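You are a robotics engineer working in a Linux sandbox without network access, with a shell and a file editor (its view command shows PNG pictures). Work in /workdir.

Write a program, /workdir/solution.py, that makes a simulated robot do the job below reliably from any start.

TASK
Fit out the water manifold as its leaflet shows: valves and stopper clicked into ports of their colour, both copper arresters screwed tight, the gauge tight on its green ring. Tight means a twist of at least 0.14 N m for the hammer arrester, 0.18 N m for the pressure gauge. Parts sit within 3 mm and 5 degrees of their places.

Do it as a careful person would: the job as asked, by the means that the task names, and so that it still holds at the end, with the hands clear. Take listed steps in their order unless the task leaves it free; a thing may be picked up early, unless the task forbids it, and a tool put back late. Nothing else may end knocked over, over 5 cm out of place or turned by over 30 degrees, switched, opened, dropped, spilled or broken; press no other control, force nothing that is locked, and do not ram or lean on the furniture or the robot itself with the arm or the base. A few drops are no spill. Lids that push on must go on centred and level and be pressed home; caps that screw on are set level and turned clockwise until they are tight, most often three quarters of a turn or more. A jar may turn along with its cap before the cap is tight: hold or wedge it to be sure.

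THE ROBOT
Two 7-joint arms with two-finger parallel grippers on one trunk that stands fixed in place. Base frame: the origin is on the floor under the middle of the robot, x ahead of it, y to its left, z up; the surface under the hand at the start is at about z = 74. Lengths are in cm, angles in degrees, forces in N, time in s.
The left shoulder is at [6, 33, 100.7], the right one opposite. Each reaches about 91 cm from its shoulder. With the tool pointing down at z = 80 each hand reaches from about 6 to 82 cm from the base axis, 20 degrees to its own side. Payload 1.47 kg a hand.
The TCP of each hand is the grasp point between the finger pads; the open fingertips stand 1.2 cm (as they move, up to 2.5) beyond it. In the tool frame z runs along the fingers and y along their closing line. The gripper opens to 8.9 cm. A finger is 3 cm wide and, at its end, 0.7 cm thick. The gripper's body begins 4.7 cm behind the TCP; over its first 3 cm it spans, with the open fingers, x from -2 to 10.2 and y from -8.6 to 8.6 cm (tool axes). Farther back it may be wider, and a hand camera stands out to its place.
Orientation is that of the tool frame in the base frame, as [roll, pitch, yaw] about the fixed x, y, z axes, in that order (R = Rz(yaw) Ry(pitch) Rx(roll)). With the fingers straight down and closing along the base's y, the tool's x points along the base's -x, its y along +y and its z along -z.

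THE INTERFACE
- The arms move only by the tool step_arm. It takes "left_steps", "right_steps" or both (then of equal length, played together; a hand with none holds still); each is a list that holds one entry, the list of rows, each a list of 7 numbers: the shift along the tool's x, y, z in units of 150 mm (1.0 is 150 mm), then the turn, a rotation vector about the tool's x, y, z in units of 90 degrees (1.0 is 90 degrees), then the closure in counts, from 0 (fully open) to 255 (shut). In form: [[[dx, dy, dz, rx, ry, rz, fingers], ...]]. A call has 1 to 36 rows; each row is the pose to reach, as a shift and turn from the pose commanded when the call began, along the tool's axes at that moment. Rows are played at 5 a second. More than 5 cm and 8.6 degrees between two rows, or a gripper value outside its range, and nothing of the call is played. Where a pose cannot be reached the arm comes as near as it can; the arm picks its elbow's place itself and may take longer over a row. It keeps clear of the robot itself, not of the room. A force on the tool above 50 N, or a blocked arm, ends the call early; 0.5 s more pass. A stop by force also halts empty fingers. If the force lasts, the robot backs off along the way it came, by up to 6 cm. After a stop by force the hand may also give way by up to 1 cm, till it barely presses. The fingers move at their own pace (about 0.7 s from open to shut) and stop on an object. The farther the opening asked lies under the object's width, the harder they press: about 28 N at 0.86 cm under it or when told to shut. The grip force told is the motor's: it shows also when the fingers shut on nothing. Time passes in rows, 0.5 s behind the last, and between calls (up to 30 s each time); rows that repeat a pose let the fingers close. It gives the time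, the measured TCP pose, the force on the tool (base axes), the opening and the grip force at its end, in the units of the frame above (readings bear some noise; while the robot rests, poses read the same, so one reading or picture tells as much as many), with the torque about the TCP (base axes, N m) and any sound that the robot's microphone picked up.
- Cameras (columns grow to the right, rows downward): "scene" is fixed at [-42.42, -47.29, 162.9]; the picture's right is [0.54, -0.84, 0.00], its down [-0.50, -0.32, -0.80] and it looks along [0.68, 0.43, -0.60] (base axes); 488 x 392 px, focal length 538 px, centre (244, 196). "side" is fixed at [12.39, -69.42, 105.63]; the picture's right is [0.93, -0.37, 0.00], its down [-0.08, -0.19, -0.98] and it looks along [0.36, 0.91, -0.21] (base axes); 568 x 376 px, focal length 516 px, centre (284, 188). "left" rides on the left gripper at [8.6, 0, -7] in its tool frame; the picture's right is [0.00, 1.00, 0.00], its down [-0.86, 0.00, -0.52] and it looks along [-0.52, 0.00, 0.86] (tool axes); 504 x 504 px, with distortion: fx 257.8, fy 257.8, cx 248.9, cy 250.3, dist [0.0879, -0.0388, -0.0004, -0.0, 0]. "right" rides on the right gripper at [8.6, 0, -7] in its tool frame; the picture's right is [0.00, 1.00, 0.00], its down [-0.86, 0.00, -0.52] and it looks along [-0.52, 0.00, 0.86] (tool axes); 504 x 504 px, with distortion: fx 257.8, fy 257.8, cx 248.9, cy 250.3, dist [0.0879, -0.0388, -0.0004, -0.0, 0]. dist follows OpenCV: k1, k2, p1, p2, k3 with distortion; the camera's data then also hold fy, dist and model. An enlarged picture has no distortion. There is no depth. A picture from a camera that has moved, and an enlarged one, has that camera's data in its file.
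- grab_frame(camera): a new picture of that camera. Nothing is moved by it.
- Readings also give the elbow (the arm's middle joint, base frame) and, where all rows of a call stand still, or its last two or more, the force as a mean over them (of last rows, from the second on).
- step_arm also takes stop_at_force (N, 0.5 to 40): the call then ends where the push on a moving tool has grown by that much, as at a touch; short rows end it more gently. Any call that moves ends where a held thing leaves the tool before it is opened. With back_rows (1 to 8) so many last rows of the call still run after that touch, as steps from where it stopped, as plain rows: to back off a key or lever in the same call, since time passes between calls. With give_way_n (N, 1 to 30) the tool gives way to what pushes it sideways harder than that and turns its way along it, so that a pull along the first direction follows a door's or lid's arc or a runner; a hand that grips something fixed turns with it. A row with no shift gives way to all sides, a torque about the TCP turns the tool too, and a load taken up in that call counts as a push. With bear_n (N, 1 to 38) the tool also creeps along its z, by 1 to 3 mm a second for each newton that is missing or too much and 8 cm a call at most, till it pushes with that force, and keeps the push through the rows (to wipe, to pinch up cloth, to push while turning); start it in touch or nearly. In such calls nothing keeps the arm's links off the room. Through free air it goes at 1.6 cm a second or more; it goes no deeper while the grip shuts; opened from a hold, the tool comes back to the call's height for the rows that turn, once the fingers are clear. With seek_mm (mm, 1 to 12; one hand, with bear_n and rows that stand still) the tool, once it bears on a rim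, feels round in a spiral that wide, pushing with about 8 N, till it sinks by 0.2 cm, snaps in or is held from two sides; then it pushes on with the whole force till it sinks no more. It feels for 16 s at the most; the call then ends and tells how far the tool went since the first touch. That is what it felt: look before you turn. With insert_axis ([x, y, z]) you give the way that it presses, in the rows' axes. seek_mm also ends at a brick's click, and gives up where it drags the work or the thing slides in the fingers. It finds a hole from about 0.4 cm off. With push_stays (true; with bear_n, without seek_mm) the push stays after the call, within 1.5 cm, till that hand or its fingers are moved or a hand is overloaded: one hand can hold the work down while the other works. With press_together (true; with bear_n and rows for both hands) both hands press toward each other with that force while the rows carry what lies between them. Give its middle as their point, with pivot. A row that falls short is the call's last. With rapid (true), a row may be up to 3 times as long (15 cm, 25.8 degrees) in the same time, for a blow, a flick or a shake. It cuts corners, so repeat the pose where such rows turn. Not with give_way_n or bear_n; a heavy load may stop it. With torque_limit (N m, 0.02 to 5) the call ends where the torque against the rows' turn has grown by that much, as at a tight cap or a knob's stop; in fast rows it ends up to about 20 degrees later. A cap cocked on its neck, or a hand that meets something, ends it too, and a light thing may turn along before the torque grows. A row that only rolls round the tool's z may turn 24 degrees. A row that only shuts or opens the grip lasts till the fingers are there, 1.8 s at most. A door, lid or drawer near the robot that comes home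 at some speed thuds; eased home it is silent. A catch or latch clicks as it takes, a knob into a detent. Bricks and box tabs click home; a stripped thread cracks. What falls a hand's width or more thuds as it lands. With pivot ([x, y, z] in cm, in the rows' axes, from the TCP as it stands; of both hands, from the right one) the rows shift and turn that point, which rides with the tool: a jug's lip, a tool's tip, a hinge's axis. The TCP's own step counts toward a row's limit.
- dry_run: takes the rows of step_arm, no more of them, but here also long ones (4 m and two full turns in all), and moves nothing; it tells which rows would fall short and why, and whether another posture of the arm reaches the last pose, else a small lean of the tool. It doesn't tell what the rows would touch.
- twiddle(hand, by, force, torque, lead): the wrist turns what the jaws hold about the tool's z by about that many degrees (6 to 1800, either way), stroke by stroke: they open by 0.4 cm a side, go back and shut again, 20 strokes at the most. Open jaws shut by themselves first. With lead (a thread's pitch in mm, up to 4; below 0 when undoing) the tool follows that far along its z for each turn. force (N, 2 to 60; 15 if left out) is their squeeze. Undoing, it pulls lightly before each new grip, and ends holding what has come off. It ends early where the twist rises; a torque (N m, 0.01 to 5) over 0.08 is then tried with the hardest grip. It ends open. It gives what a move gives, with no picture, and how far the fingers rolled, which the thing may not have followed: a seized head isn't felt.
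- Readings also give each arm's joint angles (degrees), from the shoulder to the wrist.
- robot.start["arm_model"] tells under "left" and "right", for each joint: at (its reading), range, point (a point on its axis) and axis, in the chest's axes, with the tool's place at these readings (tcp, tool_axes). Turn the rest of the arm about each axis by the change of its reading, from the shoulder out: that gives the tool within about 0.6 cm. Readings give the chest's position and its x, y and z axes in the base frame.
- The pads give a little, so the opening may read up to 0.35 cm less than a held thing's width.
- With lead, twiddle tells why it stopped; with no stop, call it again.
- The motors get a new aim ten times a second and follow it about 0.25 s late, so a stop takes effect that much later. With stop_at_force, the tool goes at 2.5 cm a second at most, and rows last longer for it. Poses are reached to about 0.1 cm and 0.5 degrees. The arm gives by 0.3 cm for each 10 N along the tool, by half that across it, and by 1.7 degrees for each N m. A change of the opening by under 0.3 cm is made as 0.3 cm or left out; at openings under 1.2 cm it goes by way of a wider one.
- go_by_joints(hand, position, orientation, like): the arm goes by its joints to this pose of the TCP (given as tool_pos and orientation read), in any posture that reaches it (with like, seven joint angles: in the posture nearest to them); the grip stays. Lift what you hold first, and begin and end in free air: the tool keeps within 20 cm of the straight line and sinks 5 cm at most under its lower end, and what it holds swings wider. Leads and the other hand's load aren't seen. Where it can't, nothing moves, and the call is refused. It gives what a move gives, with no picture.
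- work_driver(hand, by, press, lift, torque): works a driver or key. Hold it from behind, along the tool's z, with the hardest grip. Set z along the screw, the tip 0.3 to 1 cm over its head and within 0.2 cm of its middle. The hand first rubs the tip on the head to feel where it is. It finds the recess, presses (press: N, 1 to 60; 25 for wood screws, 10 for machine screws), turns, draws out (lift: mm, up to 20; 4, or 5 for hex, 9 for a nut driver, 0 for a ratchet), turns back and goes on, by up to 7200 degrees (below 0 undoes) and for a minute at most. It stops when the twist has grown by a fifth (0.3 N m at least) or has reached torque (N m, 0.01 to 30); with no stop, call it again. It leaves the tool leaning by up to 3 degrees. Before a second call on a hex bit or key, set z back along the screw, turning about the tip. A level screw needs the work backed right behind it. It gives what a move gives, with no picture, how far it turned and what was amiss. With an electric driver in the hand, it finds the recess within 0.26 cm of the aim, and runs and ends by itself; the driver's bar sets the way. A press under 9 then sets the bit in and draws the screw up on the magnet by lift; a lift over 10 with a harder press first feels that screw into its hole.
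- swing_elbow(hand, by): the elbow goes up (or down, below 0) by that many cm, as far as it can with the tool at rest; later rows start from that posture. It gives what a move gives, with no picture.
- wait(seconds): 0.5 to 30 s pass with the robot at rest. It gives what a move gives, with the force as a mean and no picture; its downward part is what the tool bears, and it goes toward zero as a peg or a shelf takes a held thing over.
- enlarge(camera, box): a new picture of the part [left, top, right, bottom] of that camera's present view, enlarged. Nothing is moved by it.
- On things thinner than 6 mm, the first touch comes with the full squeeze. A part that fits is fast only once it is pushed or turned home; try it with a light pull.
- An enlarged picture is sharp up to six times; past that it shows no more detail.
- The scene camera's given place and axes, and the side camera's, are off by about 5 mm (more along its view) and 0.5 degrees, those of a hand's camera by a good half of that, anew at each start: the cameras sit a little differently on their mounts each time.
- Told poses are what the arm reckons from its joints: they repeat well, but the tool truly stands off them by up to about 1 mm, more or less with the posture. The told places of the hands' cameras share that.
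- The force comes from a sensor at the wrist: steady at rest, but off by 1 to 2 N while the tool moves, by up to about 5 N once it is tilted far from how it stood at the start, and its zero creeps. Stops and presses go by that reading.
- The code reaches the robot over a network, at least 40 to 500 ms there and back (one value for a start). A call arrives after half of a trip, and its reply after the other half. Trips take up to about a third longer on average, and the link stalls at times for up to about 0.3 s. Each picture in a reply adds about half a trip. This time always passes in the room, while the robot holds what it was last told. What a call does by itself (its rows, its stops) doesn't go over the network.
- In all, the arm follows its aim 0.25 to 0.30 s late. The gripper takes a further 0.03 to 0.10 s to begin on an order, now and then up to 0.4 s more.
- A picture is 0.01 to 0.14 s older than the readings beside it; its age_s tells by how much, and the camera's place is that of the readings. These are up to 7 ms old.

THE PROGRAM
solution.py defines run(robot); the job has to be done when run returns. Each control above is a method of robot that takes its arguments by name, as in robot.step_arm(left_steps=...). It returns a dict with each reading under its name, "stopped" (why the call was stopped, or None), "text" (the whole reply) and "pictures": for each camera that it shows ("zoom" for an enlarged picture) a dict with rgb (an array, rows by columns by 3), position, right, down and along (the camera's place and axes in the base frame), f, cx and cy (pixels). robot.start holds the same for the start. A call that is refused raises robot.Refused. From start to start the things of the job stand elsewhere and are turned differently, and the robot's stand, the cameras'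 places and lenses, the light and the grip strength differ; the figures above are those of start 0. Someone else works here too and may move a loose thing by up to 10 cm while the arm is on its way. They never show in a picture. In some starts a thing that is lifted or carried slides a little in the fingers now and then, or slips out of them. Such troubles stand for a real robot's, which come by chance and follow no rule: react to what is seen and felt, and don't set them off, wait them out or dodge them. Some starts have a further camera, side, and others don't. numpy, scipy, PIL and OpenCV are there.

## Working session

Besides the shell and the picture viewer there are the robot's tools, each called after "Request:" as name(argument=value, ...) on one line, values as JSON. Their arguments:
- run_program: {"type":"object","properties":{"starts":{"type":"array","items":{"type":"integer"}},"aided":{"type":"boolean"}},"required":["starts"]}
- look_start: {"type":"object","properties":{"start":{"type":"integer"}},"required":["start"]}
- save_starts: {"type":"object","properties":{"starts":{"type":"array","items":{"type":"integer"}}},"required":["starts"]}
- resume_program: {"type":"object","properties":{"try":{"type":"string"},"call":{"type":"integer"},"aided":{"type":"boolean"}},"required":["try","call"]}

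Start 0 reads:
time: 0.0
left_tool_pos: [44.33, 13.21, 105.24]
left_orientation: [180.0, 0.0, -180.0]
left_force: [0.0, 0.0, 0.0]
left_ft_torque: [0.0, 0.0, 0.0]
left_width: 8.88
left_finger_force: 0.1
left_joint angles: [56.8, -10.5, -26.9, 112.9, -4.9, 76.6, -148.6]
left_elbow: [7.61, 34.92, 130.39]
right_tool_pos: [48.09, -23.27, 100.85]
right_orientation: [-179.9, -0.1, 179.8]
right_force: [0.0, 0.0, 0.0]
right_ft_torque: [0.0, 0.0, 0.0]
right_width: 8.88
right_finger_force: 0.1
right_joint angles: [94.7, -30.6, -68.1, 117.7, -29.1, 76.7, -142.8]
right_elbow: [11.92, -45.81, 126.9]
chest position: [0.01, -0.03, 100.71]
chest axes: [[1.0, 0.0, 0.0], [0.0, 1.0, 0.0], [0.0, 0.0, 1.0]]
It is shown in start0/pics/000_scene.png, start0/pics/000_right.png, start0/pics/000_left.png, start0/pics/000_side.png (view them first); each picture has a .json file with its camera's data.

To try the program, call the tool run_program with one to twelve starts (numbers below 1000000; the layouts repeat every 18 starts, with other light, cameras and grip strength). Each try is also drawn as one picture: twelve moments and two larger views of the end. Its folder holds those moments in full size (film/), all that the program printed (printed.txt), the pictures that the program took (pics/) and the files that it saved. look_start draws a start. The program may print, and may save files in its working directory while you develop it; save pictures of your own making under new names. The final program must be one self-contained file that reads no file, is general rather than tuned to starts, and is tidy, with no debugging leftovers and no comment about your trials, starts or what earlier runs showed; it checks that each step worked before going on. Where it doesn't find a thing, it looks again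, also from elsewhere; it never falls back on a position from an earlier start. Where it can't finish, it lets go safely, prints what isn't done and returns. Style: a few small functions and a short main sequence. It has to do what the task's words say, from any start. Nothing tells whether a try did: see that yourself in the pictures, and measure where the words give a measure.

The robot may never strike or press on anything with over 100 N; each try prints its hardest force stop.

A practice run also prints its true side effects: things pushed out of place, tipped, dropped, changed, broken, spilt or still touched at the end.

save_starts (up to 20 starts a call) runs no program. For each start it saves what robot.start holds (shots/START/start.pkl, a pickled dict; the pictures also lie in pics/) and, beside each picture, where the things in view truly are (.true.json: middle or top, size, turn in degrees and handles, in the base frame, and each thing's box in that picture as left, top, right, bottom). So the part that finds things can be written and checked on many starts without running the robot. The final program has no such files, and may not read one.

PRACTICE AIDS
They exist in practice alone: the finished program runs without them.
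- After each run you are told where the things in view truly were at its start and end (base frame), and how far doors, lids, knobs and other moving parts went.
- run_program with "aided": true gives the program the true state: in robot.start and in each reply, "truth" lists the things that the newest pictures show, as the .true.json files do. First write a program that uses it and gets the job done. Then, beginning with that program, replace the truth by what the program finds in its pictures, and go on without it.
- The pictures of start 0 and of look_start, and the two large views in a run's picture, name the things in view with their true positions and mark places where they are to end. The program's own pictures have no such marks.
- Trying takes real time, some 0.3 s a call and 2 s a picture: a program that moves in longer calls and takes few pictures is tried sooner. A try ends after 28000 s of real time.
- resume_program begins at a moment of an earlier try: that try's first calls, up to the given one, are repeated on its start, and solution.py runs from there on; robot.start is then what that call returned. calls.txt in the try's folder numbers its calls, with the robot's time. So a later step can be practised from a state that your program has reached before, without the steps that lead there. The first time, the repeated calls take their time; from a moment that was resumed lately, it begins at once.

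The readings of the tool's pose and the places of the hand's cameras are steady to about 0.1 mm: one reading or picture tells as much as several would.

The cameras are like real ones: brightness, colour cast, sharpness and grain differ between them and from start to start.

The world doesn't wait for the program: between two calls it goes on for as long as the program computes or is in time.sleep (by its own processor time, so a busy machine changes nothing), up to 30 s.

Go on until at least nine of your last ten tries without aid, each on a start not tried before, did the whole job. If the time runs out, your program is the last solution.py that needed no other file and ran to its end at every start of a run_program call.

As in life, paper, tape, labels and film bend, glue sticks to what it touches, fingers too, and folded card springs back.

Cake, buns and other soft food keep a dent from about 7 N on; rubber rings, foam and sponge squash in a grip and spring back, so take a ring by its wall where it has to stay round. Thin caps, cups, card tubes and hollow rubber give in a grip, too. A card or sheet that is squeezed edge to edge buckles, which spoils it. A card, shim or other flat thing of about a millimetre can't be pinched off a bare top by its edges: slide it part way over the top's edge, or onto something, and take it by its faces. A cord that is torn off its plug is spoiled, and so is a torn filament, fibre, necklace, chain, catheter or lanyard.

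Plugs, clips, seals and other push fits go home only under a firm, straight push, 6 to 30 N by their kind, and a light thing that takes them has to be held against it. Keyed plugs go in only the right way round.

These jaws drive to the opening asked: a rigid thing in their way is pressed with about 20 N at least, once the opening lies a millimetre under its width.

```bash
cd /workdir; ls -laR . | head -50; nproc; free -g; python3 -c "import cv2, scipy, numpy; print(cv2.__version__, scipy.__version__, numpy.__version__)"; for f in start0/pics/*.json; do echo $f; cat $f; echo; done
```

```text
.:
total 16
drwxr-xr-x  4 agent agent 4096 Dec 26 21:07 .
drwxr-xr-x 22 root  root  4096 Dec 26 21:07 ..
drwxr-xr-x  2 agent agent 4096 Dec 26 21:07 pics
drwxr-xr-x  3 agent agent 4096 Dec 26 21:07 start0

./pics:
total 8
drwxr-xr-x 2 agent agent 4096 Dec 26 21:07 .
drwxr-xr-x 4 agent agent 4096 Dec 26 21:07 ..

./start0:
total 12
drwxr-xr-x 3 agent agent 4096 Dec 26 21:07 .
drwxr-xr-x 4 agent agent 4096 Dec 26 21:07 ..
drwxr-xr-x 2 agent agent 4096 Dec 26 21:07 pics

./start0/pics:
total 1292
drwxr-xr-x 2 agent agent   4096 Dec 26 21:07 .
drwxr-xr-x 3 agent agent   4096 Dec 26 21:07 ..
-rw-r--r-- 1 agent agent    267 Jan  1  1970 000_left.json
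-rw-r--r-- 1 agent agent 375325 Jan  1  1970 000_left.png
-rw-r--r-- 1 agent agent    270 Jan  1  1970 000_right.json
-rw-r--r-- 1 agent agent 373303 Jan  1  1970 000_right.png
-rw-r--r-- 1 agent agent    195 Jan  1  1970 000_scene.json
-rw-r--r-- 1 agent agent 269627 Jan  1  1970 000_scene.png
-rw-r--r-- 1 agent agent    197 Jan  1  1970 000_side.json
-rw-r--r-- 1 agent agent 272908 Jan  1  1970 000_side.png
2
               total        used        free      shared  buff/cache   available
Mem:               3           0           3           0           0           3
Swap:              0           0           0
4.12.0 1.16.1 2.3.5
start0/pics/000_left.json
{"position": [35.69, 13.2, 112.28], "right": [-0.0006, 1.0, -0.0003], "down": [0.8554, 0.0006, 0.518], "along": [0.518, 0.0001, -0.8554], "f": 257.8, "cx": 248.9, "cy": 250.3, "fy": 257.8, "dist": [0.0879, -0.0388, -0.0004, -0.0, 0], "model": "radial", "age_s": 0.03}
start0/pics/000_right.json
{"position": [39.51, -23.2, 107.79], "right": [0.004, 1.0, -0.0011], "down": [0.8562, -0.0028, 0.5167], "along": [0.5167, -0.003, -0.8562], "f": 257.8, "cx": 248.9, "cy": 250.3, "fy": 257.8, "dist": [0.0879, -0.0388, -0.0004, -0.0, 0], "model": "radial", "age_s": 0.045}
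start0/pics/000_scene.json
{"position": [-42.42, -47.29, 162.9], "right": [0.538, -0.8429, 0.0], "down": [-0.5041, -0.3217, -0.8015], "along": [0.6756, 0.4312, -0.598], "f": 538.5, "cx": 244.0, "cy": 196.0, "age_s": 0.096}
start0/pics/000_side.json
{"position": [12.39, -69.42, 105.63], "right": [0.9307, -0.3658, 0.0], "down": [-0.0756, -0.1922, -0.9784], "along": [0.3579, 0.9106, -0.2065], "f": 516.5, "cx": 284.0, "cy": 188.0, "age_s": 0.098}
```

View /workdir/start0/pics/000_scene.png

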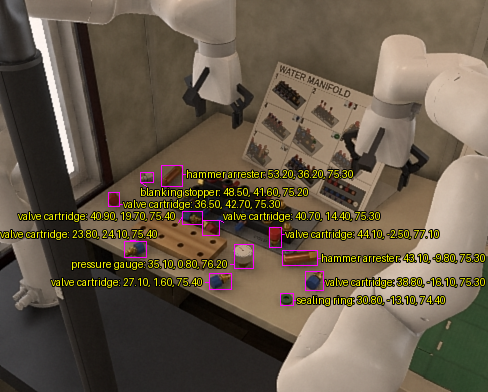

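View /workdir/start0/pics/000_right.png

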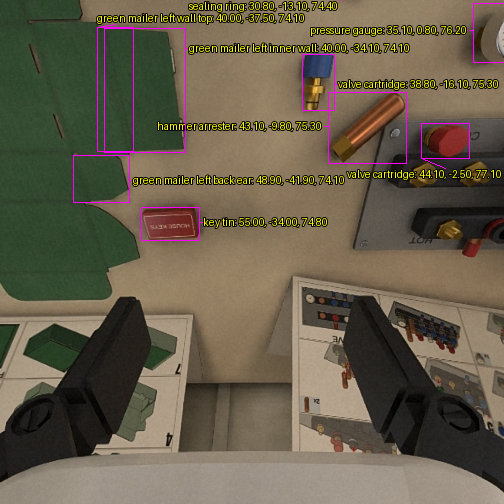

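View /workdir/start0/pics/000_left.png

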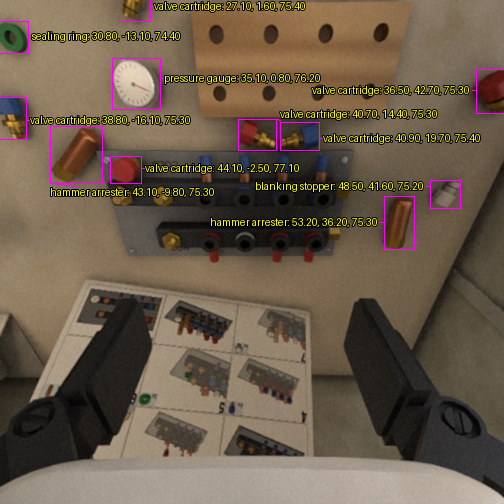

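View /workdir/start0/pics/000_side.png

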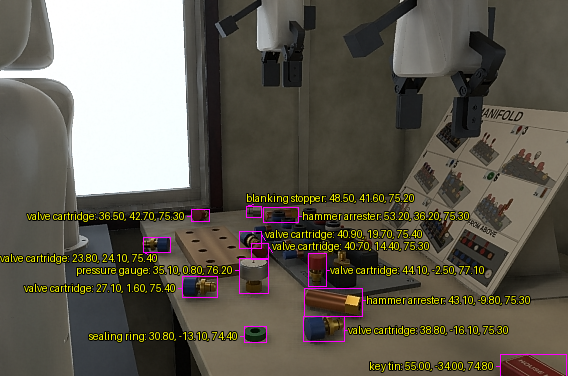

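Request:
save_starts(starts=[0,1,2,3,4,5,6,7,8,9,10,11,12,13,14,15,16,17])

```text
shots/0: start.pkl, pics/000_scene.true.json, pics/000_right.true.json, pics/000_left.true.json, pics/000_side.true.json
shots/1: start.pkl, pics/000_scene.true.json, pics/000_right.true.json, pics/000_left.true.json, pics/000_side.true.json
shots/2: start.pkl, pics/000_scene.true.json, pics/000_right.true.json, pics/000_left.true.json, pics/000_side.true.json
shots/3: start.pkl, pics/000_scene.true.json, pics/000_right.true.json, pics/000_left.true.json, pics/000_side.true.json
shots/4: start.pkl, pics/000_scene.true.json, pics/000_right.true.json, pics/000_left.true.json, pics/000_side.true.json
shots/5: start.pkl, pics/000_scene.true.json, pics/000_right.true.json, pics/000_left.true.json, pics/000_side.true.json
shots/6: start.pkl, pics/000_scene.true.json, pics/000_right.true.json, pics/000_left.true.json, pics/000_side.true.json
shots/7: start.pkl, pics/000_scene.true.json, pics/000_right.true.json, pics/000_left.true.json, pics/000_side.true.json
shots/8: start.pkl, pics/000_scene.true.json, pics/000_right.true.json, pics/000_left.true.json, pics/000_side.true.json
shots/9: start.pkl, pics/000_scene.true.json, pics/000_right.true.json, pics/000_left.true.json, pics/000_side.true.json
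shots/10: start.pkl, pics/000_scene.true.json, pics/000_right.true.json, pics/000_left.true.json, pics/000_side.true.json
shots/11: start.pkl, pics/000_scene.true.json, pics/000_right.true.json, pics/000_left.true.json, pics/000_side.true.json
shots/12: start.pkl, pics/000_scene.true.json, pics/000_right.true.json, pics/000_left.true.json, pics/000_side.true.json
shots/13: start.pkl, pics/000_scene.true.json, pics/000_right.true.json, pics/000_left.true.json, pics/000_side.true.json
shots/14: start.pkl, pics/000_scene.true.json, pics/000_right.true.json, pics/000_left.true.json, pics/000_side.true.json
shots/15: start.pkl, pics/000_scene.true.json, pics/000_right.true.json, pics/000_left.true.json, pics/000_side.true.json
shots/16: start.pkl, pics/000_scene.true.json, pics/000_right.true.json, pics/000_left.true.json, pics/000_side.true.json
shots/17: start.pkl, pics/000_scene.true.json, pics/000_right.true.json, pics/000_left.true.json, pics/000_side.true.json
```

```bash
cd /workdir; cat > solution.py <<'EOF'
import numpy as np, pickle
def run(robot):
    s = robot.start
    for k,v in s.items():
        if k!='pictures': print(k, v)
    r = robot.enlarge(camera='scene', box=[240,55,400,215])
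    print(r['text'])
    print({k:v for k,v in r['pictures']['zoom'].items() if k!='rgb'})
    r = robot.enlarge(camera='scene', box=[100,160,330,310])
    r = robot.enlarge(camera='side', box=[380,90,568,300])
    r = robot.enlarge(camera='left', box=[90,130,370,290])
    r = robot.enlarge(camera='left', box=[50,260,330,480])
    print(r['text'])
    print(r.keys())
    print({k:v for k,v in r['pictures']['zoom'].items() if k!='rgb'})
EOF
```

```text
(no output)
```

Request:
run_program(starts=[0], aided=true)

```text
start 0: the program ran to its end; ended at 1 s after 5 calls; force stops 0; side effects: none; picture: runs/002_start0/film.png
truly, at the start (base frame, cm): sealing ring middle [30.8, -13.1, 74.4], turned 144.0 degrees; valve cartridge middle [40.9, 19.7, 75.4], turned -76.0 degrees; valve cartridge middle [44.1, -2.5, 77.1], turned -22.0 degrees; valve cartridge middle [38.8, -16.1, 75.3], turned 87.0 degrees; blanking stopper middle [48.5, 41.6, 75.2], turned 160.0 degrees; valve cartridge middle [36.5, 42.7, 75.3], turned 47.0 degrees; valve cartridge middle [23.8, 24.1, 75.4], turned 159.0 degrees; valve cartridge middle [27.1, 1.6, 75.4], turned -24.0 degrees; valve cartridge middle [40.7, 14.4, 75.3], turned 157.0 degrees; hammer arrester middle [43.1, -9.8, 75.3], turned -137.0 degrees; hammer arrester middle [53.2, 36.2, 75.3], turned -84.0 degrees; pressure gauge middle [35.1, 0.8, 76.2], turned -156.0 degrees; key tin middle [55.0, -34.0, 74.8], turned -87.0 degrees; green mailer left inner wall middle [40.0, -34.1, 74.1], turned to 0.0 degrees (shut 90.0, open 0.0); green mailer left wall top middle [40.0, -37.5, 74.1], turned to 0.0 degrees (shut 90.0, open 0.0); green mailer left back ear middle [48.9, -41.9, 74.1], turned to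 0.0 degrees (shut 90.0, open 0.0)
truly, at the end (base frame, cm): sealing ring middle [30.8, -13.1, 74.4], turned 144.0 degrees; valve cartridge middle [40.9, 19.7, 75.4], turned -76.0 degrees; valve cartridge middle [44.1, -2.5, 77.1], turned -22.0 degrees; valve cartridge middle [38.8, -16.1, 75.3], turned 87.0 degrees; blanking stopper middle [48.5, 41.6, 75.2], turned 160.0 degrees; valve cartridge middle [36.5, 42.7, 75.3], turned 47.0 degrees; valve cartridge middle [23.8, 24.1, 75.4], turned 159.0 degrees; valve cartridge middle [27.1, 1.6, 75.4], turned -24.0 degrees; valve cartridge middle [40.7, 14.4, 75.3], turned 157.0 degrees; hammer arrester middle [43.1, -9.8, 75.3], turned -137.0 degrees; hammer arrester middle [53.2, 36.2, 75.3], turned -84.0 degrees; pressure gauge middle [35.1, 0.8, 76.2], turned -156.0 degrees; key tin middle [55.0, -34.0, 74.8], turned -87.0 degrees; green mailer left inner wall middle [40.0, -34.1, 74.1], turned to 0.0 degrees (shut 90.0, open 0.0); green mailer left wall top middle [40.0, -37.5, 74.1], turned to 0.0 degrees (shut 90.0, open 0.0); green mailer left back ear middle [48.9, -41.9, 74.1], turned to 0.0 degrees (shut 90.0, open 0.0)
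truly, parts that move: green mailer left inner wall turns from 90 (shut) to 0 (open) degrees: 0 at the start, 0 to 0 on the way, 0 at the end; green mailer left wall top turns from 90 (shut) to 0 (open) degrees: 0 at the start, 0 to 0 on the way, 0 at the end; green mailer left back ear turns from 90 (shut) to 0 (open) degrees: 0 at the start, 0 to 0 on the way, 0 at the end
', 'centre': [40.0, -37.5, 74.1], 'moves': 'turns', 'axis': [1.0, 0.0, 0.0], 'pivot': [40.0, -37.9, 74.1], 'now': 0.0, 'shut_open': [90.0, 0.0]}, {'name': 'green mailer left back ear', 'centre': [48.9, -41.9, 74.1], 'handles': [[48.5, -39.8, 74.1]], 'moves': 'turns', 'axis': [1.0, 0.0, 0.0], 'pivot': [49.1, -44.5, 74.1], 'now': 0.0, 'shut_open': [90.0, 0.0]}]
arm_model {'left': {'at': [56.81, -10.53, -26.91, 112.86, -4.86, 76.62, -148.56], 'range': [[-175.0, 175.0], [-116.0, 118.0], [-175.0, 175.0], [-3.0, 181.0], [-175.0, 175.0], [-95.0, 178.0], [-175.0, 175.0]], 'point': [[6.0, 33.0, 0.0], [6.0, 33.0, 0.0], [3.07, 37.48, 28.81], [7.58, 34.93, 29.66], [37.88, 17.19, 29.24], [37.88, 17.19, 29.24], [44.36, 13.22, 19.54]], 'axis': [[0.0, 0.0, -1.0], [0.8369, 0.5474, 0.0], [0.1, -0.1529, -0.9832], [0.5027, 0.8605, -0.0827], [-0.8301, 0.5072, 0.2317], [0.5214, 0.8533, -0.0002], [0.0003, 0.0001, 1.0]], 'slides': [False, False, False, False, False, False, False], 'tcp': [44.35, 13.22, 4.56], 'tool_axes': [[-1.0, -0.0002, 0.0003], [-0.0002, 1.0, -0.0001], [-0.0003, -0.0001, -1.0]]}, 'right': {'at': [94.66, -30.62, -68.14, 117.69, -29.1, 76.7, -142.76], 'range': [[-175.0, 175.0], [-116.0, 118.0], [-175.0, 175.0], [-3.0, 181.0], [-175.0, 175.0], [-95.0, 178.0], [-175.0, 175.0]], 'point': [[6.0, -33.0, 0.0], [6.0, -33.0, 0.0], [7.21, -47.88, 25.21], [11.93, -45.8, 26.21], [42.06, -27.81, 24.85], [42.06, -27.81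, 24.85], [48.12, -23.25, 15.14]], 'axis': [[0.0, 0.0, 1.0], [-0.9967, -0.0813, 0.0], [0.0414, -0.5077, 0.8605], [-0.436, 0.7658, 0.4728], [0.7768, 0.5855, -0.2319], [-0.6019, 0.7986, -0.0003], [-0.0015, -0.0014, -1.0]], 'slides': [False, False, False, False, False, False, False], 'tcp': [48.09, -23.27, 0.16], 'tool_axes': [[-1.0, 0.0041, 0.0015], [0.0041, 1.0, -0.0014], [-0.0015, -0.0014, -1.0]]}}
2.45 times; it has an f, cx and cy of its own
{'position': array([-42.42, -47.29, 162.9 ]), 'right': array([ 0.538 , -0.8429,  0.    ]), 'down': array([-0.5041, -0.3217, -0.8015]), 'along': array([ 0.6756,  0.4312, -0.598 ]), 'f': 1319.3, 'cx': 57.8, 'cy': 345.5, 'age_s': 0.092}
1.85 times; it has an f, cx and cy of its own
dict_keys(['stopped', 'text', '1.85 times; it has an f, cx and cy of its own', 'truth', 'pictures'])
{'position': array([ 35.69,  13.2 , 112.28]), 'right': array([-6.e-04,  1.e+00, -2.e-04]), 'down': array([8.554e-01, 6.000e-04, 5.180e-01]), 'along': array([ 5.180e-01,  1.000e-04, -8.554e-01]), 'f': 477.2, 'cx': 355.0, 'cy': 41.3, 'age_s': 0.035}
```

```bash
cd /workdir; ls -R runs | head -60; cat runs/002_start0/printed.txt | head -c 7000; cat shots/0/pics/000_scene.true.json
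```

```text
runs:
002_start0

runs/002_start0:
calls.txt
film
film.png
pics
printed.txt
solution.py

runs/002_start0/film:
00_0s.png
01_0s.png
02_0s.png
03_0s.png
04_0s.png
05_0s.png
06_1s.png
07_1s.png
08_1s.png
09_1s.png
10_1s.png
11_1s.png

runs/002_start0/pics:
000_left.json
000_left.png
000_right.json
000_right.png
000_scene.json
000_scene.png
000_side.json
000_side.png
001_zoom.json
001_zoom.png
002_zoom.json
002_zoom.png
003_zoom.json
003_zoom.png
004_zoom.json
004_zoom.png
005_zoom.json
005_zoom.png
stopped None
text time: 0.0
left_tool_pos: [44.33, 13.21, 105.24]
left_orientation: [180.0, 0.0, -180.0]
left_force: [0.0, 0.0, 0.0]
left_ft_torque: [0.0, 0.0, 0.0]
left_width: 8.88
left_finger_force: 0.1
left_joint angles: [56.8, -10.5, -26.9, 112.9, -4.9, 76.6, -148.6]
left_elbow: [7.61, 34.92, 130.39]
right_tool_pos: [48.09, -23.27, 100.85]
right_orientation: [-179.9, -0.1, 179.8]
right_force: [0.0, 0.0, 0.0]
right_ft_torque: [0.0, 0.0, 0.0]
right_width: 8.88
right_finger_force: 0.1
right_joint angles: [94.7, -30.6, -68.1, 117.7, -29.1, 76.7, -142.8]
right_elbow: [11.92, -45.81, 126.9]
chest position: [0.01, -0.03, 100.71]
chest axes: [[1.0, 0.0, 0.0], [0.0, 1.0, 0.0], [0.0, 0.0, 1.0]]
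time 0.0
left_tool_pos [44.33, 13.21, 105.24]
left_orientation [180.0, 0.0, -180.0]
left_force [0.0, 0.0, 0.0]
left_ft_torque [0.0, 0.0, 0.0]
left_width 8.88
left_finger_force 0.1
left_joint angles [56.8, -10.5, -26.9, 112.9, -4.9, 76.6, -148.6]
left_elbow [7.61, 34.92, 130.39]
right_tool_pos [48.09, -23.27, 100.85]
right_orientation [-179.9, -0.1, 179.8]
right_force [0.0, 0.0, 0.0]
right_ft_torque [0.0, 0.0, 0.0]
right_width 8.88
right_finger_force 0.1
right_joint angles [94.7, -30.6, -68.1, 117.7, -29.1, 76.7, -142.8]
right_elbow [11.92, -45.81, 126.9]
chest position [0.01, -0.03, 100.71]
chest axes [[1.0, 0.0, 0.0], [0.0, 1.0, 0.0], [0.0, 0.0, 1.0]]
truth [{'name': 'sealing ring', 'centre': [30.8, -13.1, 74.4], 'size': [2.7, 2.6, 0.8], 'yaw': 144.0, 'tilt': 0, 'foot_top_z': [74.0, 74.8]}, {'name': 'valve cartridge', 'centre': [40.9, 19.7, 75.4], 'size': [2.9, 2.9, 4.6], 'yaw': -76.0, 'tilt': 90, 'foot_top_z': [74.0, 76.9]}, {'name': 'valve cartridge', 'centre': [44.1, -2.5, 77.1], 'size': [2.9, 2.9, 4.6], 'yaw': -22.0, 'tilt': 0, 'foot_top_z': [74.8, 79.5]}, {'name': 'valve cartridge', 'centre': [38.8, -16.1, 75.3], 'size': [2.9, 2.9, 4.6], 'yaw': 87.0, 'tilt': 90, 'foot_top_z': [73.5, 77.2]}, {'name': 'blanking stopper', 'centre': [48.5, 41.6, 75.2], 'size': [2.5, 2.5, 3.4], 'yaw': 160.0, 'tilt': 90, 'foot_top_z': [74.0, 76.5]}, {'name': 'valve cartridge', 'centre': [36.5, 42.7, 75.3], 'size': [2.9, 2.9, 4.6], 'yaw': 47.0, 'tilt': 78, 'foot_top_z': [73.4, 77.2]}, {'name': 'valve cartridge', 'centre': [23.8, 24.1, 75.4], 'size': [2.9, 2.9, 4.6], 'yaw': 159.0, 'tilt': 90, 'foot_top_z': [74.0, 76.9]}, {'name': 'valve cartridge', 'centre': [27.1, 1.6, 75.4], 'size': [2.9, 2.9, 4.6], 'yaw': -24.0, 'tilt': 90, 'foot_top_z': [74.0, 76.9]}, {'name': 'valve cartridge', 'centre':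 [40.7, 14.4, 75.3], 'size': [2.9, 2.9, 4.6], 'yaw': 157.0, 'tilt': 90, 'foot_top_z': [73.5, 77.2]}, {'name': 'hammer arrester', 'centre': [43.1, -9.8, 75.3], 'size': [2.7, 2.6, 7.8], 'yaw': -137.0, 'tilt': 91, 'foot_top_z': [73.9, 76.7]}, {'name': 'hammer arrester', 'centre': [53.2, 36.2, 75.3], 'size': [2.7, 2.6, 7.8], 'yaw': -84.0, 'tilt': 90, 'foot_top_z': [74.0, 76.6]}, {'name': 'pressure gauge', 'centre': [35.1, 0.8, 76.2], 'size': [4.4, 4.4, 4.4], 'yaw': -156.0, 'tilt': 0, 'foot_top_z': [74.0, 78.4]}, {'name': 'key tin', 'centre': [55.0, -34.0, 74.8], 'size': [7.0, 4.2, 1.6], 'yaw': -87.0, 'tilt': 0, 'foot_top_z': [74.0, 75.6]}, {'name': 'green mailer left inner wall', 'centre': [40.0, -34.1, 74.1], 'handles': [[40.0, -31.8, 74.1]], 'moves': 'turns', 'axis': [1.0, 0.0, 0.0], 'pivot': [40.0, -37.2, 74.1], 'now': 0.0, 'shut_open': [90.0, 0.0]}, {'name': 'green mailer left wall top', 'centre': [40.0, -37.5, 74.1], 'moves': 'turns', 'axis': [1.0, 0.0, 0.0], 'pivot': [40.0, -37.9, 74.1], 'now': 0.0, 'shut_open': [90.0, 0.0]}, {'name': 'green mailer left back ear', 'centre': [48.9, -41.9, 74.1], 'handles': [[48.5, -39.8, 74.1]], 'moves': 'turns', 'axis': [1.0, 0.0, 0.0], 'pivot': [49.1, -44.5, 74.1], 'now': 0.0, 'shut_open': [90.0, 0.0]}]
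arm_model {'left': {'at': [56.81, -10.53, -26.91, 112.86, -4.86, 76.62, -148.56], 'range': [[-175.0, 175.0], [-116.0, 118.0], [-175.0, 175.0], [-3.0, 181.0], [-175.0, 175.0], [-95.0, 178.0], [-175.0, 175.0]], 'point': [[6.0, 33.0, 0.0], [6.0, 33.0, 0.0], [3.07, 37.48, 28.81], [7.58, 34.93, 29.66], [37.88, 17.19, 29.24], [37.88, 17.19, 29.24], [44.36, 13.22, 19.54]], 'axis': [[0.0, 0.0, -1.0], [0.8369, 0.5474, 0.0], [0.1, -0.1529, -0.9832], [0.5027, 0.8605, -0.0827], [-0.8301, 0.5072, 0.2317], [0.5214, 0.8533, -0.0002], [0.0003, 0.0001, 1.0]], 'slides': [False, False, False, False, False, False, False], 'tcp': [44.35, 13.22, 4.56], 'tool_axes': [[-1.0, -0.0002, 0.0003], [-0.0002, 1.0, -0.0001], [-0.0003, -0.0001, -1.0]]}, 'right': {'at': [94.66, -30.62, -68.14, 117.69, -29.1, 76.7, -142.76], 'range': [[-175.0, 175.0], [-116.0, 118.0], [-175.0, 175.0], [-3.0, 181.0], [-175.0, 175.0], [-95.0, 178.0], [-175.0, 175.0]], 'point': [[6.0, -33.0, 0.0], [6.0, -33.0, 0.0], [7.21, -47.88, 25.21], [11.93, -45.8, 26.21], [42.06, -27.81, 24.85], [42.06, -27.81, 24.85], [48.12, -23.25, 15.14]], 'axis': [[0.0, 0.0, 1.0], [-0.9967, -0.0813, 0.0], [0.0414, -0.5077, 0.8605], [-0.436, 0.7658, 0.4728], [0.7768, 0.5855, -0.2319], [-0.6019, 0.7986, -0.0003], [-0.0015, -0.0014, -1.0]], 'slides': [False, False, False, False, False, False, False], 'tcp': [48.09, -23.27, 0.16], 'tool_axes': [[-1.0, 0.0041, 0.0015], [0.0041, 1.0, -0.0014], [-0.0015, -0.0014, -1.0]]}}
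2.45 times; it has an f, cx and cy of its own
{'position': array([-42.42, -47.29, 162.9 ]), 'right': array([ 0.538 , -0.8429,  0.    ]), 'down': array([-0.5041, -0.3217, -0.8015]), 'along': array([ 0.6756,  0.4312, -0.598 ]), 'f': 1319.3, 'cx': 57.8, 'cy': 345.5, 'age_s': 0.092}
1.85 times; it has an f, cx and cy of its own
dict_keys(['stopped', 'text', '1.85 times; it has an f, cx and cy of its own', 'truth', 'pictures'])
{'position': array([ 35.69,  13.2 , 112.28]), 'right': array([-6.e-04,  1.e+00, -2.e-04]), 'down': array([8.554e-01, 6.000e-04, 5.180e-01]), 'along': array([ 5.180e-01,  1.000e-04, -8.554e-01]), 'f': 477.2, 'cx': 355.0, 'cy': 41.3, 'age_s': 0.035}
{"time_s": 0.0, "things": [{"name": "sealing ring", "centre": [30.8, -13.1, 74.4], "size": [2.7, 2.6, 0.8], "yaw": 144.0, "tilt": 0, "foot_top_z": [74.0, 74.8], "box": [280, 293, 293, 305]}, {"name": "valve cartridge", "centre": [40.9, 19.7, 75.4], "size": [2.9, 2.9, 4.6], "yaw": -76.0, "tilt": 90, "foot_top_z": [74.0, 76.9], "box": [182, 211, 202, 224]}, {"name": "valve cartridge", "centre": [44.1, -2.5, 77.1], "size": [2.9, 2.9, 4.6], "yaw": -22.0, "tilt": 0, "foot_top_z": [74.8, 79.5], "box": [269, 227, 281, 247]}, {"name": "valve cartridge", "centre": [38.8, -16.1, 75.3], "size": [2.9, 2.9, 4.6], "yaw": 87.0, "tilt": 90, "foot_top_z": [73.5, 77.2], "box": [305, 271, 323, 290]}, {"name": "blanking stopper", "centre": [48.5, 41.6, 75.2], "size": [2.5, 2.5, 3.4], "yaw": 160.0, "tilt": 90, "foot_top_z": [74.0, 76.5], "box": [140, 172, 153, 182]}, {"name": "valve cartridge", "centre": [36.5, 42.7, 75.3], "size": [2.9, 2.9, 4.6], "yaw": 47.0, "tilt": 78, "foot_top_z": [73.4, 77.2], "box": [108, 192, 119, 206]}, {"name": "valve cartridge", "centre": [23.8, 24.1, 75.4], "size": [2.9, 2.9, 4.6], "yaw": 159.0, "tilt":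 90, "foot_top_z": [74.0, 76.9], "box": [124, 241, 146, 257]}, {"name": "valve cartridge", "centre": [27.1, 1.6, 75.4], "size": [2.9, 2.9, 4.6], "yaw": -24.0, "tilt": 90, "foot_top_z": [74.0, 76.9], "box": [209, 273, 231, 289]}, {"name": "valve cartridge", "centre": [40.7, 14.4, 75.3], "size": [2.9, 2.9, 4.6], "yaw": 157.0, "tilt": 90, "foot_top_z": [73.5, 77.2], "box": [202, 220, 219, 235]}, {"name": "hammer arrester", "centre": [43.1, -9.8, 75.3], "size": [2.7, 2.6, 7.8], "yaw": -137.0, "tilt": 91, "foot_top_z": [73.9, 76.7], "box": [282, 250, 317, 265]}, {"name": "hammer arrester", "centre": [53.2, 36.2, 75.3], "size": [2.7, 2.6, 7.8], "yaw": -84.0, "tilt": 90, "foot_top_z": [74.0, 76.6], "box": [161, 165, 182, 186]}, {"name": "pressure gauge", "centre": [35.1, 0.8, 76.2], "size": [4.4, 4.4, 4.4], "yaw": -156.0, "tilt": 0, "foot_top_z": [74.0, 78.4], "box": [234, 244, 253, 268]}, {"name": "key tin", "centre": [55.0, -34.0, 74.8], "size": [7.0, 4.2, 1.6], "yaw": -87.0, "tilt": 0, "foot_top_z": [74.0, 75.6]}, {"name": "green mailer left inner wall", "centre": [40.0, -34.1, 74.1], "handles": [[40.0, -31.8, 74.1]], "moves": "turns", "axis": [1.0, 0.0, 0.0], "pivot": [40.0, -37.2, 74.1], "now": 0.0, "shut_open": [90.0, 0.0]}, {"name": "green mailer left wall top", "centre": [40.0, -37.5, 74.1], "moves": "turns", "axis": [1.0, 0.0, 0.0], "pivot": [40.0, -37.9, 74.1], "now": 0.0, "shut_open": [90.0, 0.0]}, {"name": "green mailer left back ear", "centre": [48.9, -41.9, 74.1], "handles": [[48.5, -39.8, 74.1]], "moves": "turns", "axis": [1.0, 0.0, 0.0], "pivot": [49.1, -44.5, 74.1], "now": 0.0, "shut_open": [90.0, 0.0]}]}
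```

View /workdir/runs/002_start0/film.png

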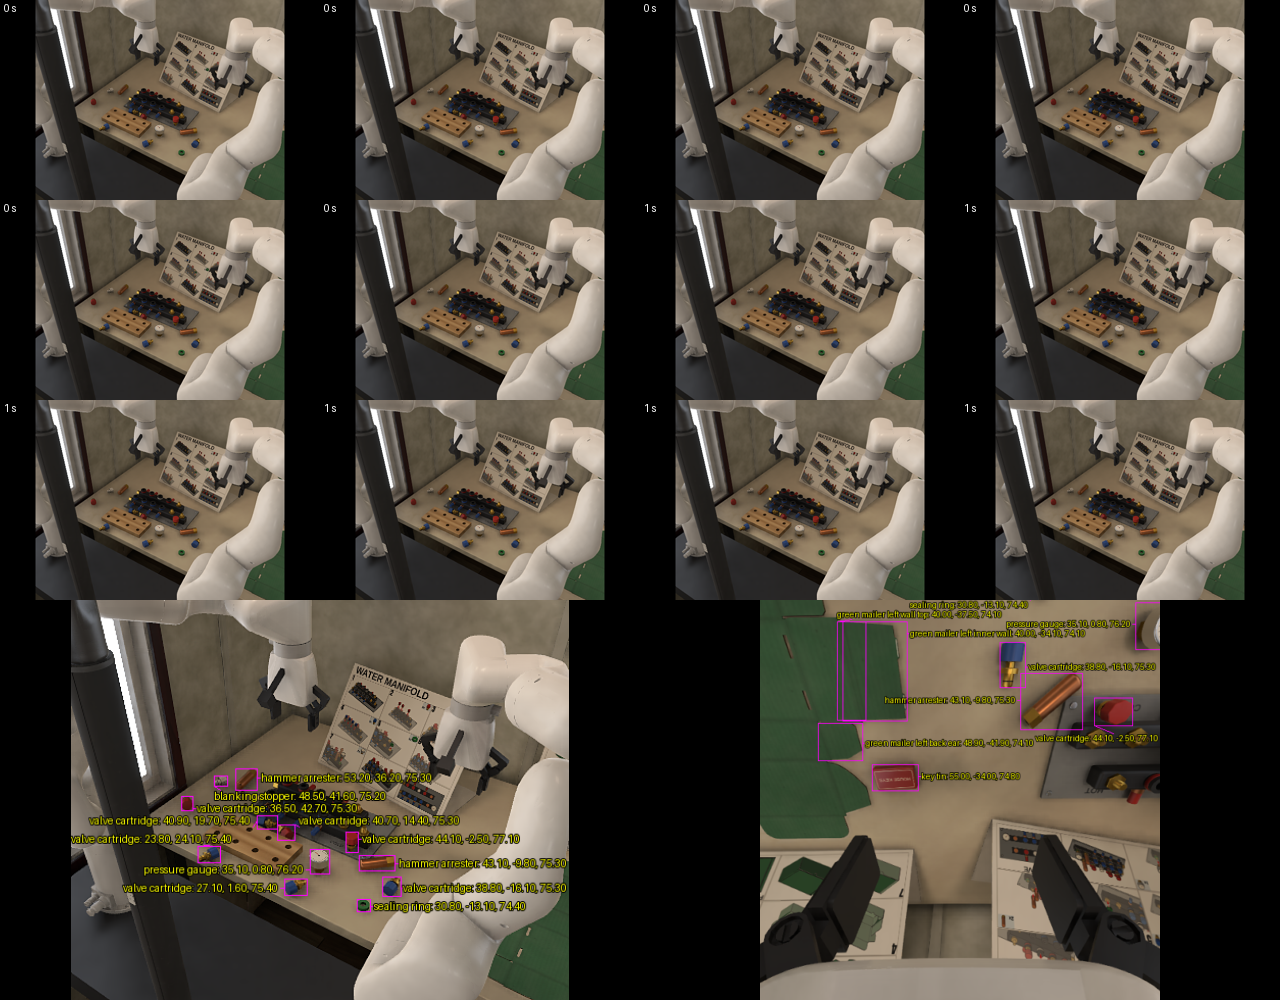

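```bash
cd /workdir; mkdir -p tmp; cat > mont.py <<'EOF'
import sys, cv2, numpy as np
def mont(files, out, cols=3, scale=1.0, labels=None):
    ims=[cv2.imread(f) if isinstance(f,str) else f for f in files]
    ims=[cv2.resize(i,None,fx=scale,fy=scale,interpolation=cv2.INTER_CUBIC if scale>1 else cv2.INTER_AREA) for i in ims]
    h=max(i.shape[0] for i in ims); w=max(i.shape[1] for i in ims)
    rows=(len(ims)+cols-1)//cols
    M=np.zeros((rows*h,cols*w,3),np.uint8)
    for k,i in enumerate(ims):
        r,c=divmod(k,cols); M[r*h:r*h+i.shape[0],c*w:c*w+i.shape[1]]=i
        lab = labels[k] if labels else ('/'.join(files[k].split('/')[-3:]).replace('/pics','')[-28:] if isinstance(files[k],str) else str(k))
        cv2.putText(M,lab,(c*w+3,r*h+14),0,0.45,(0,255,255),1)
    cv2.imwrite(out,M)
if __name__=='__main__':
    mont(sys.argv[4:],sys.argv[1],int(sys.argv[2]),float(sys.argv[3]))
EOF
python3 mont.py tmp/a.png 2 1.6 runs/002_start0/pics/00[1245]_zoom.png
python3 mont.py tmp/b.png 3 1.1 shots/{0,1,2,3,4,5,6,7,8}/pics/000_scene.png
python3 mont.py tmp/c.png 3 1.1 shots/{9,10,11,12,13,14,15,16,17}/pics/000_scene.png
```

```text
(no output)
```

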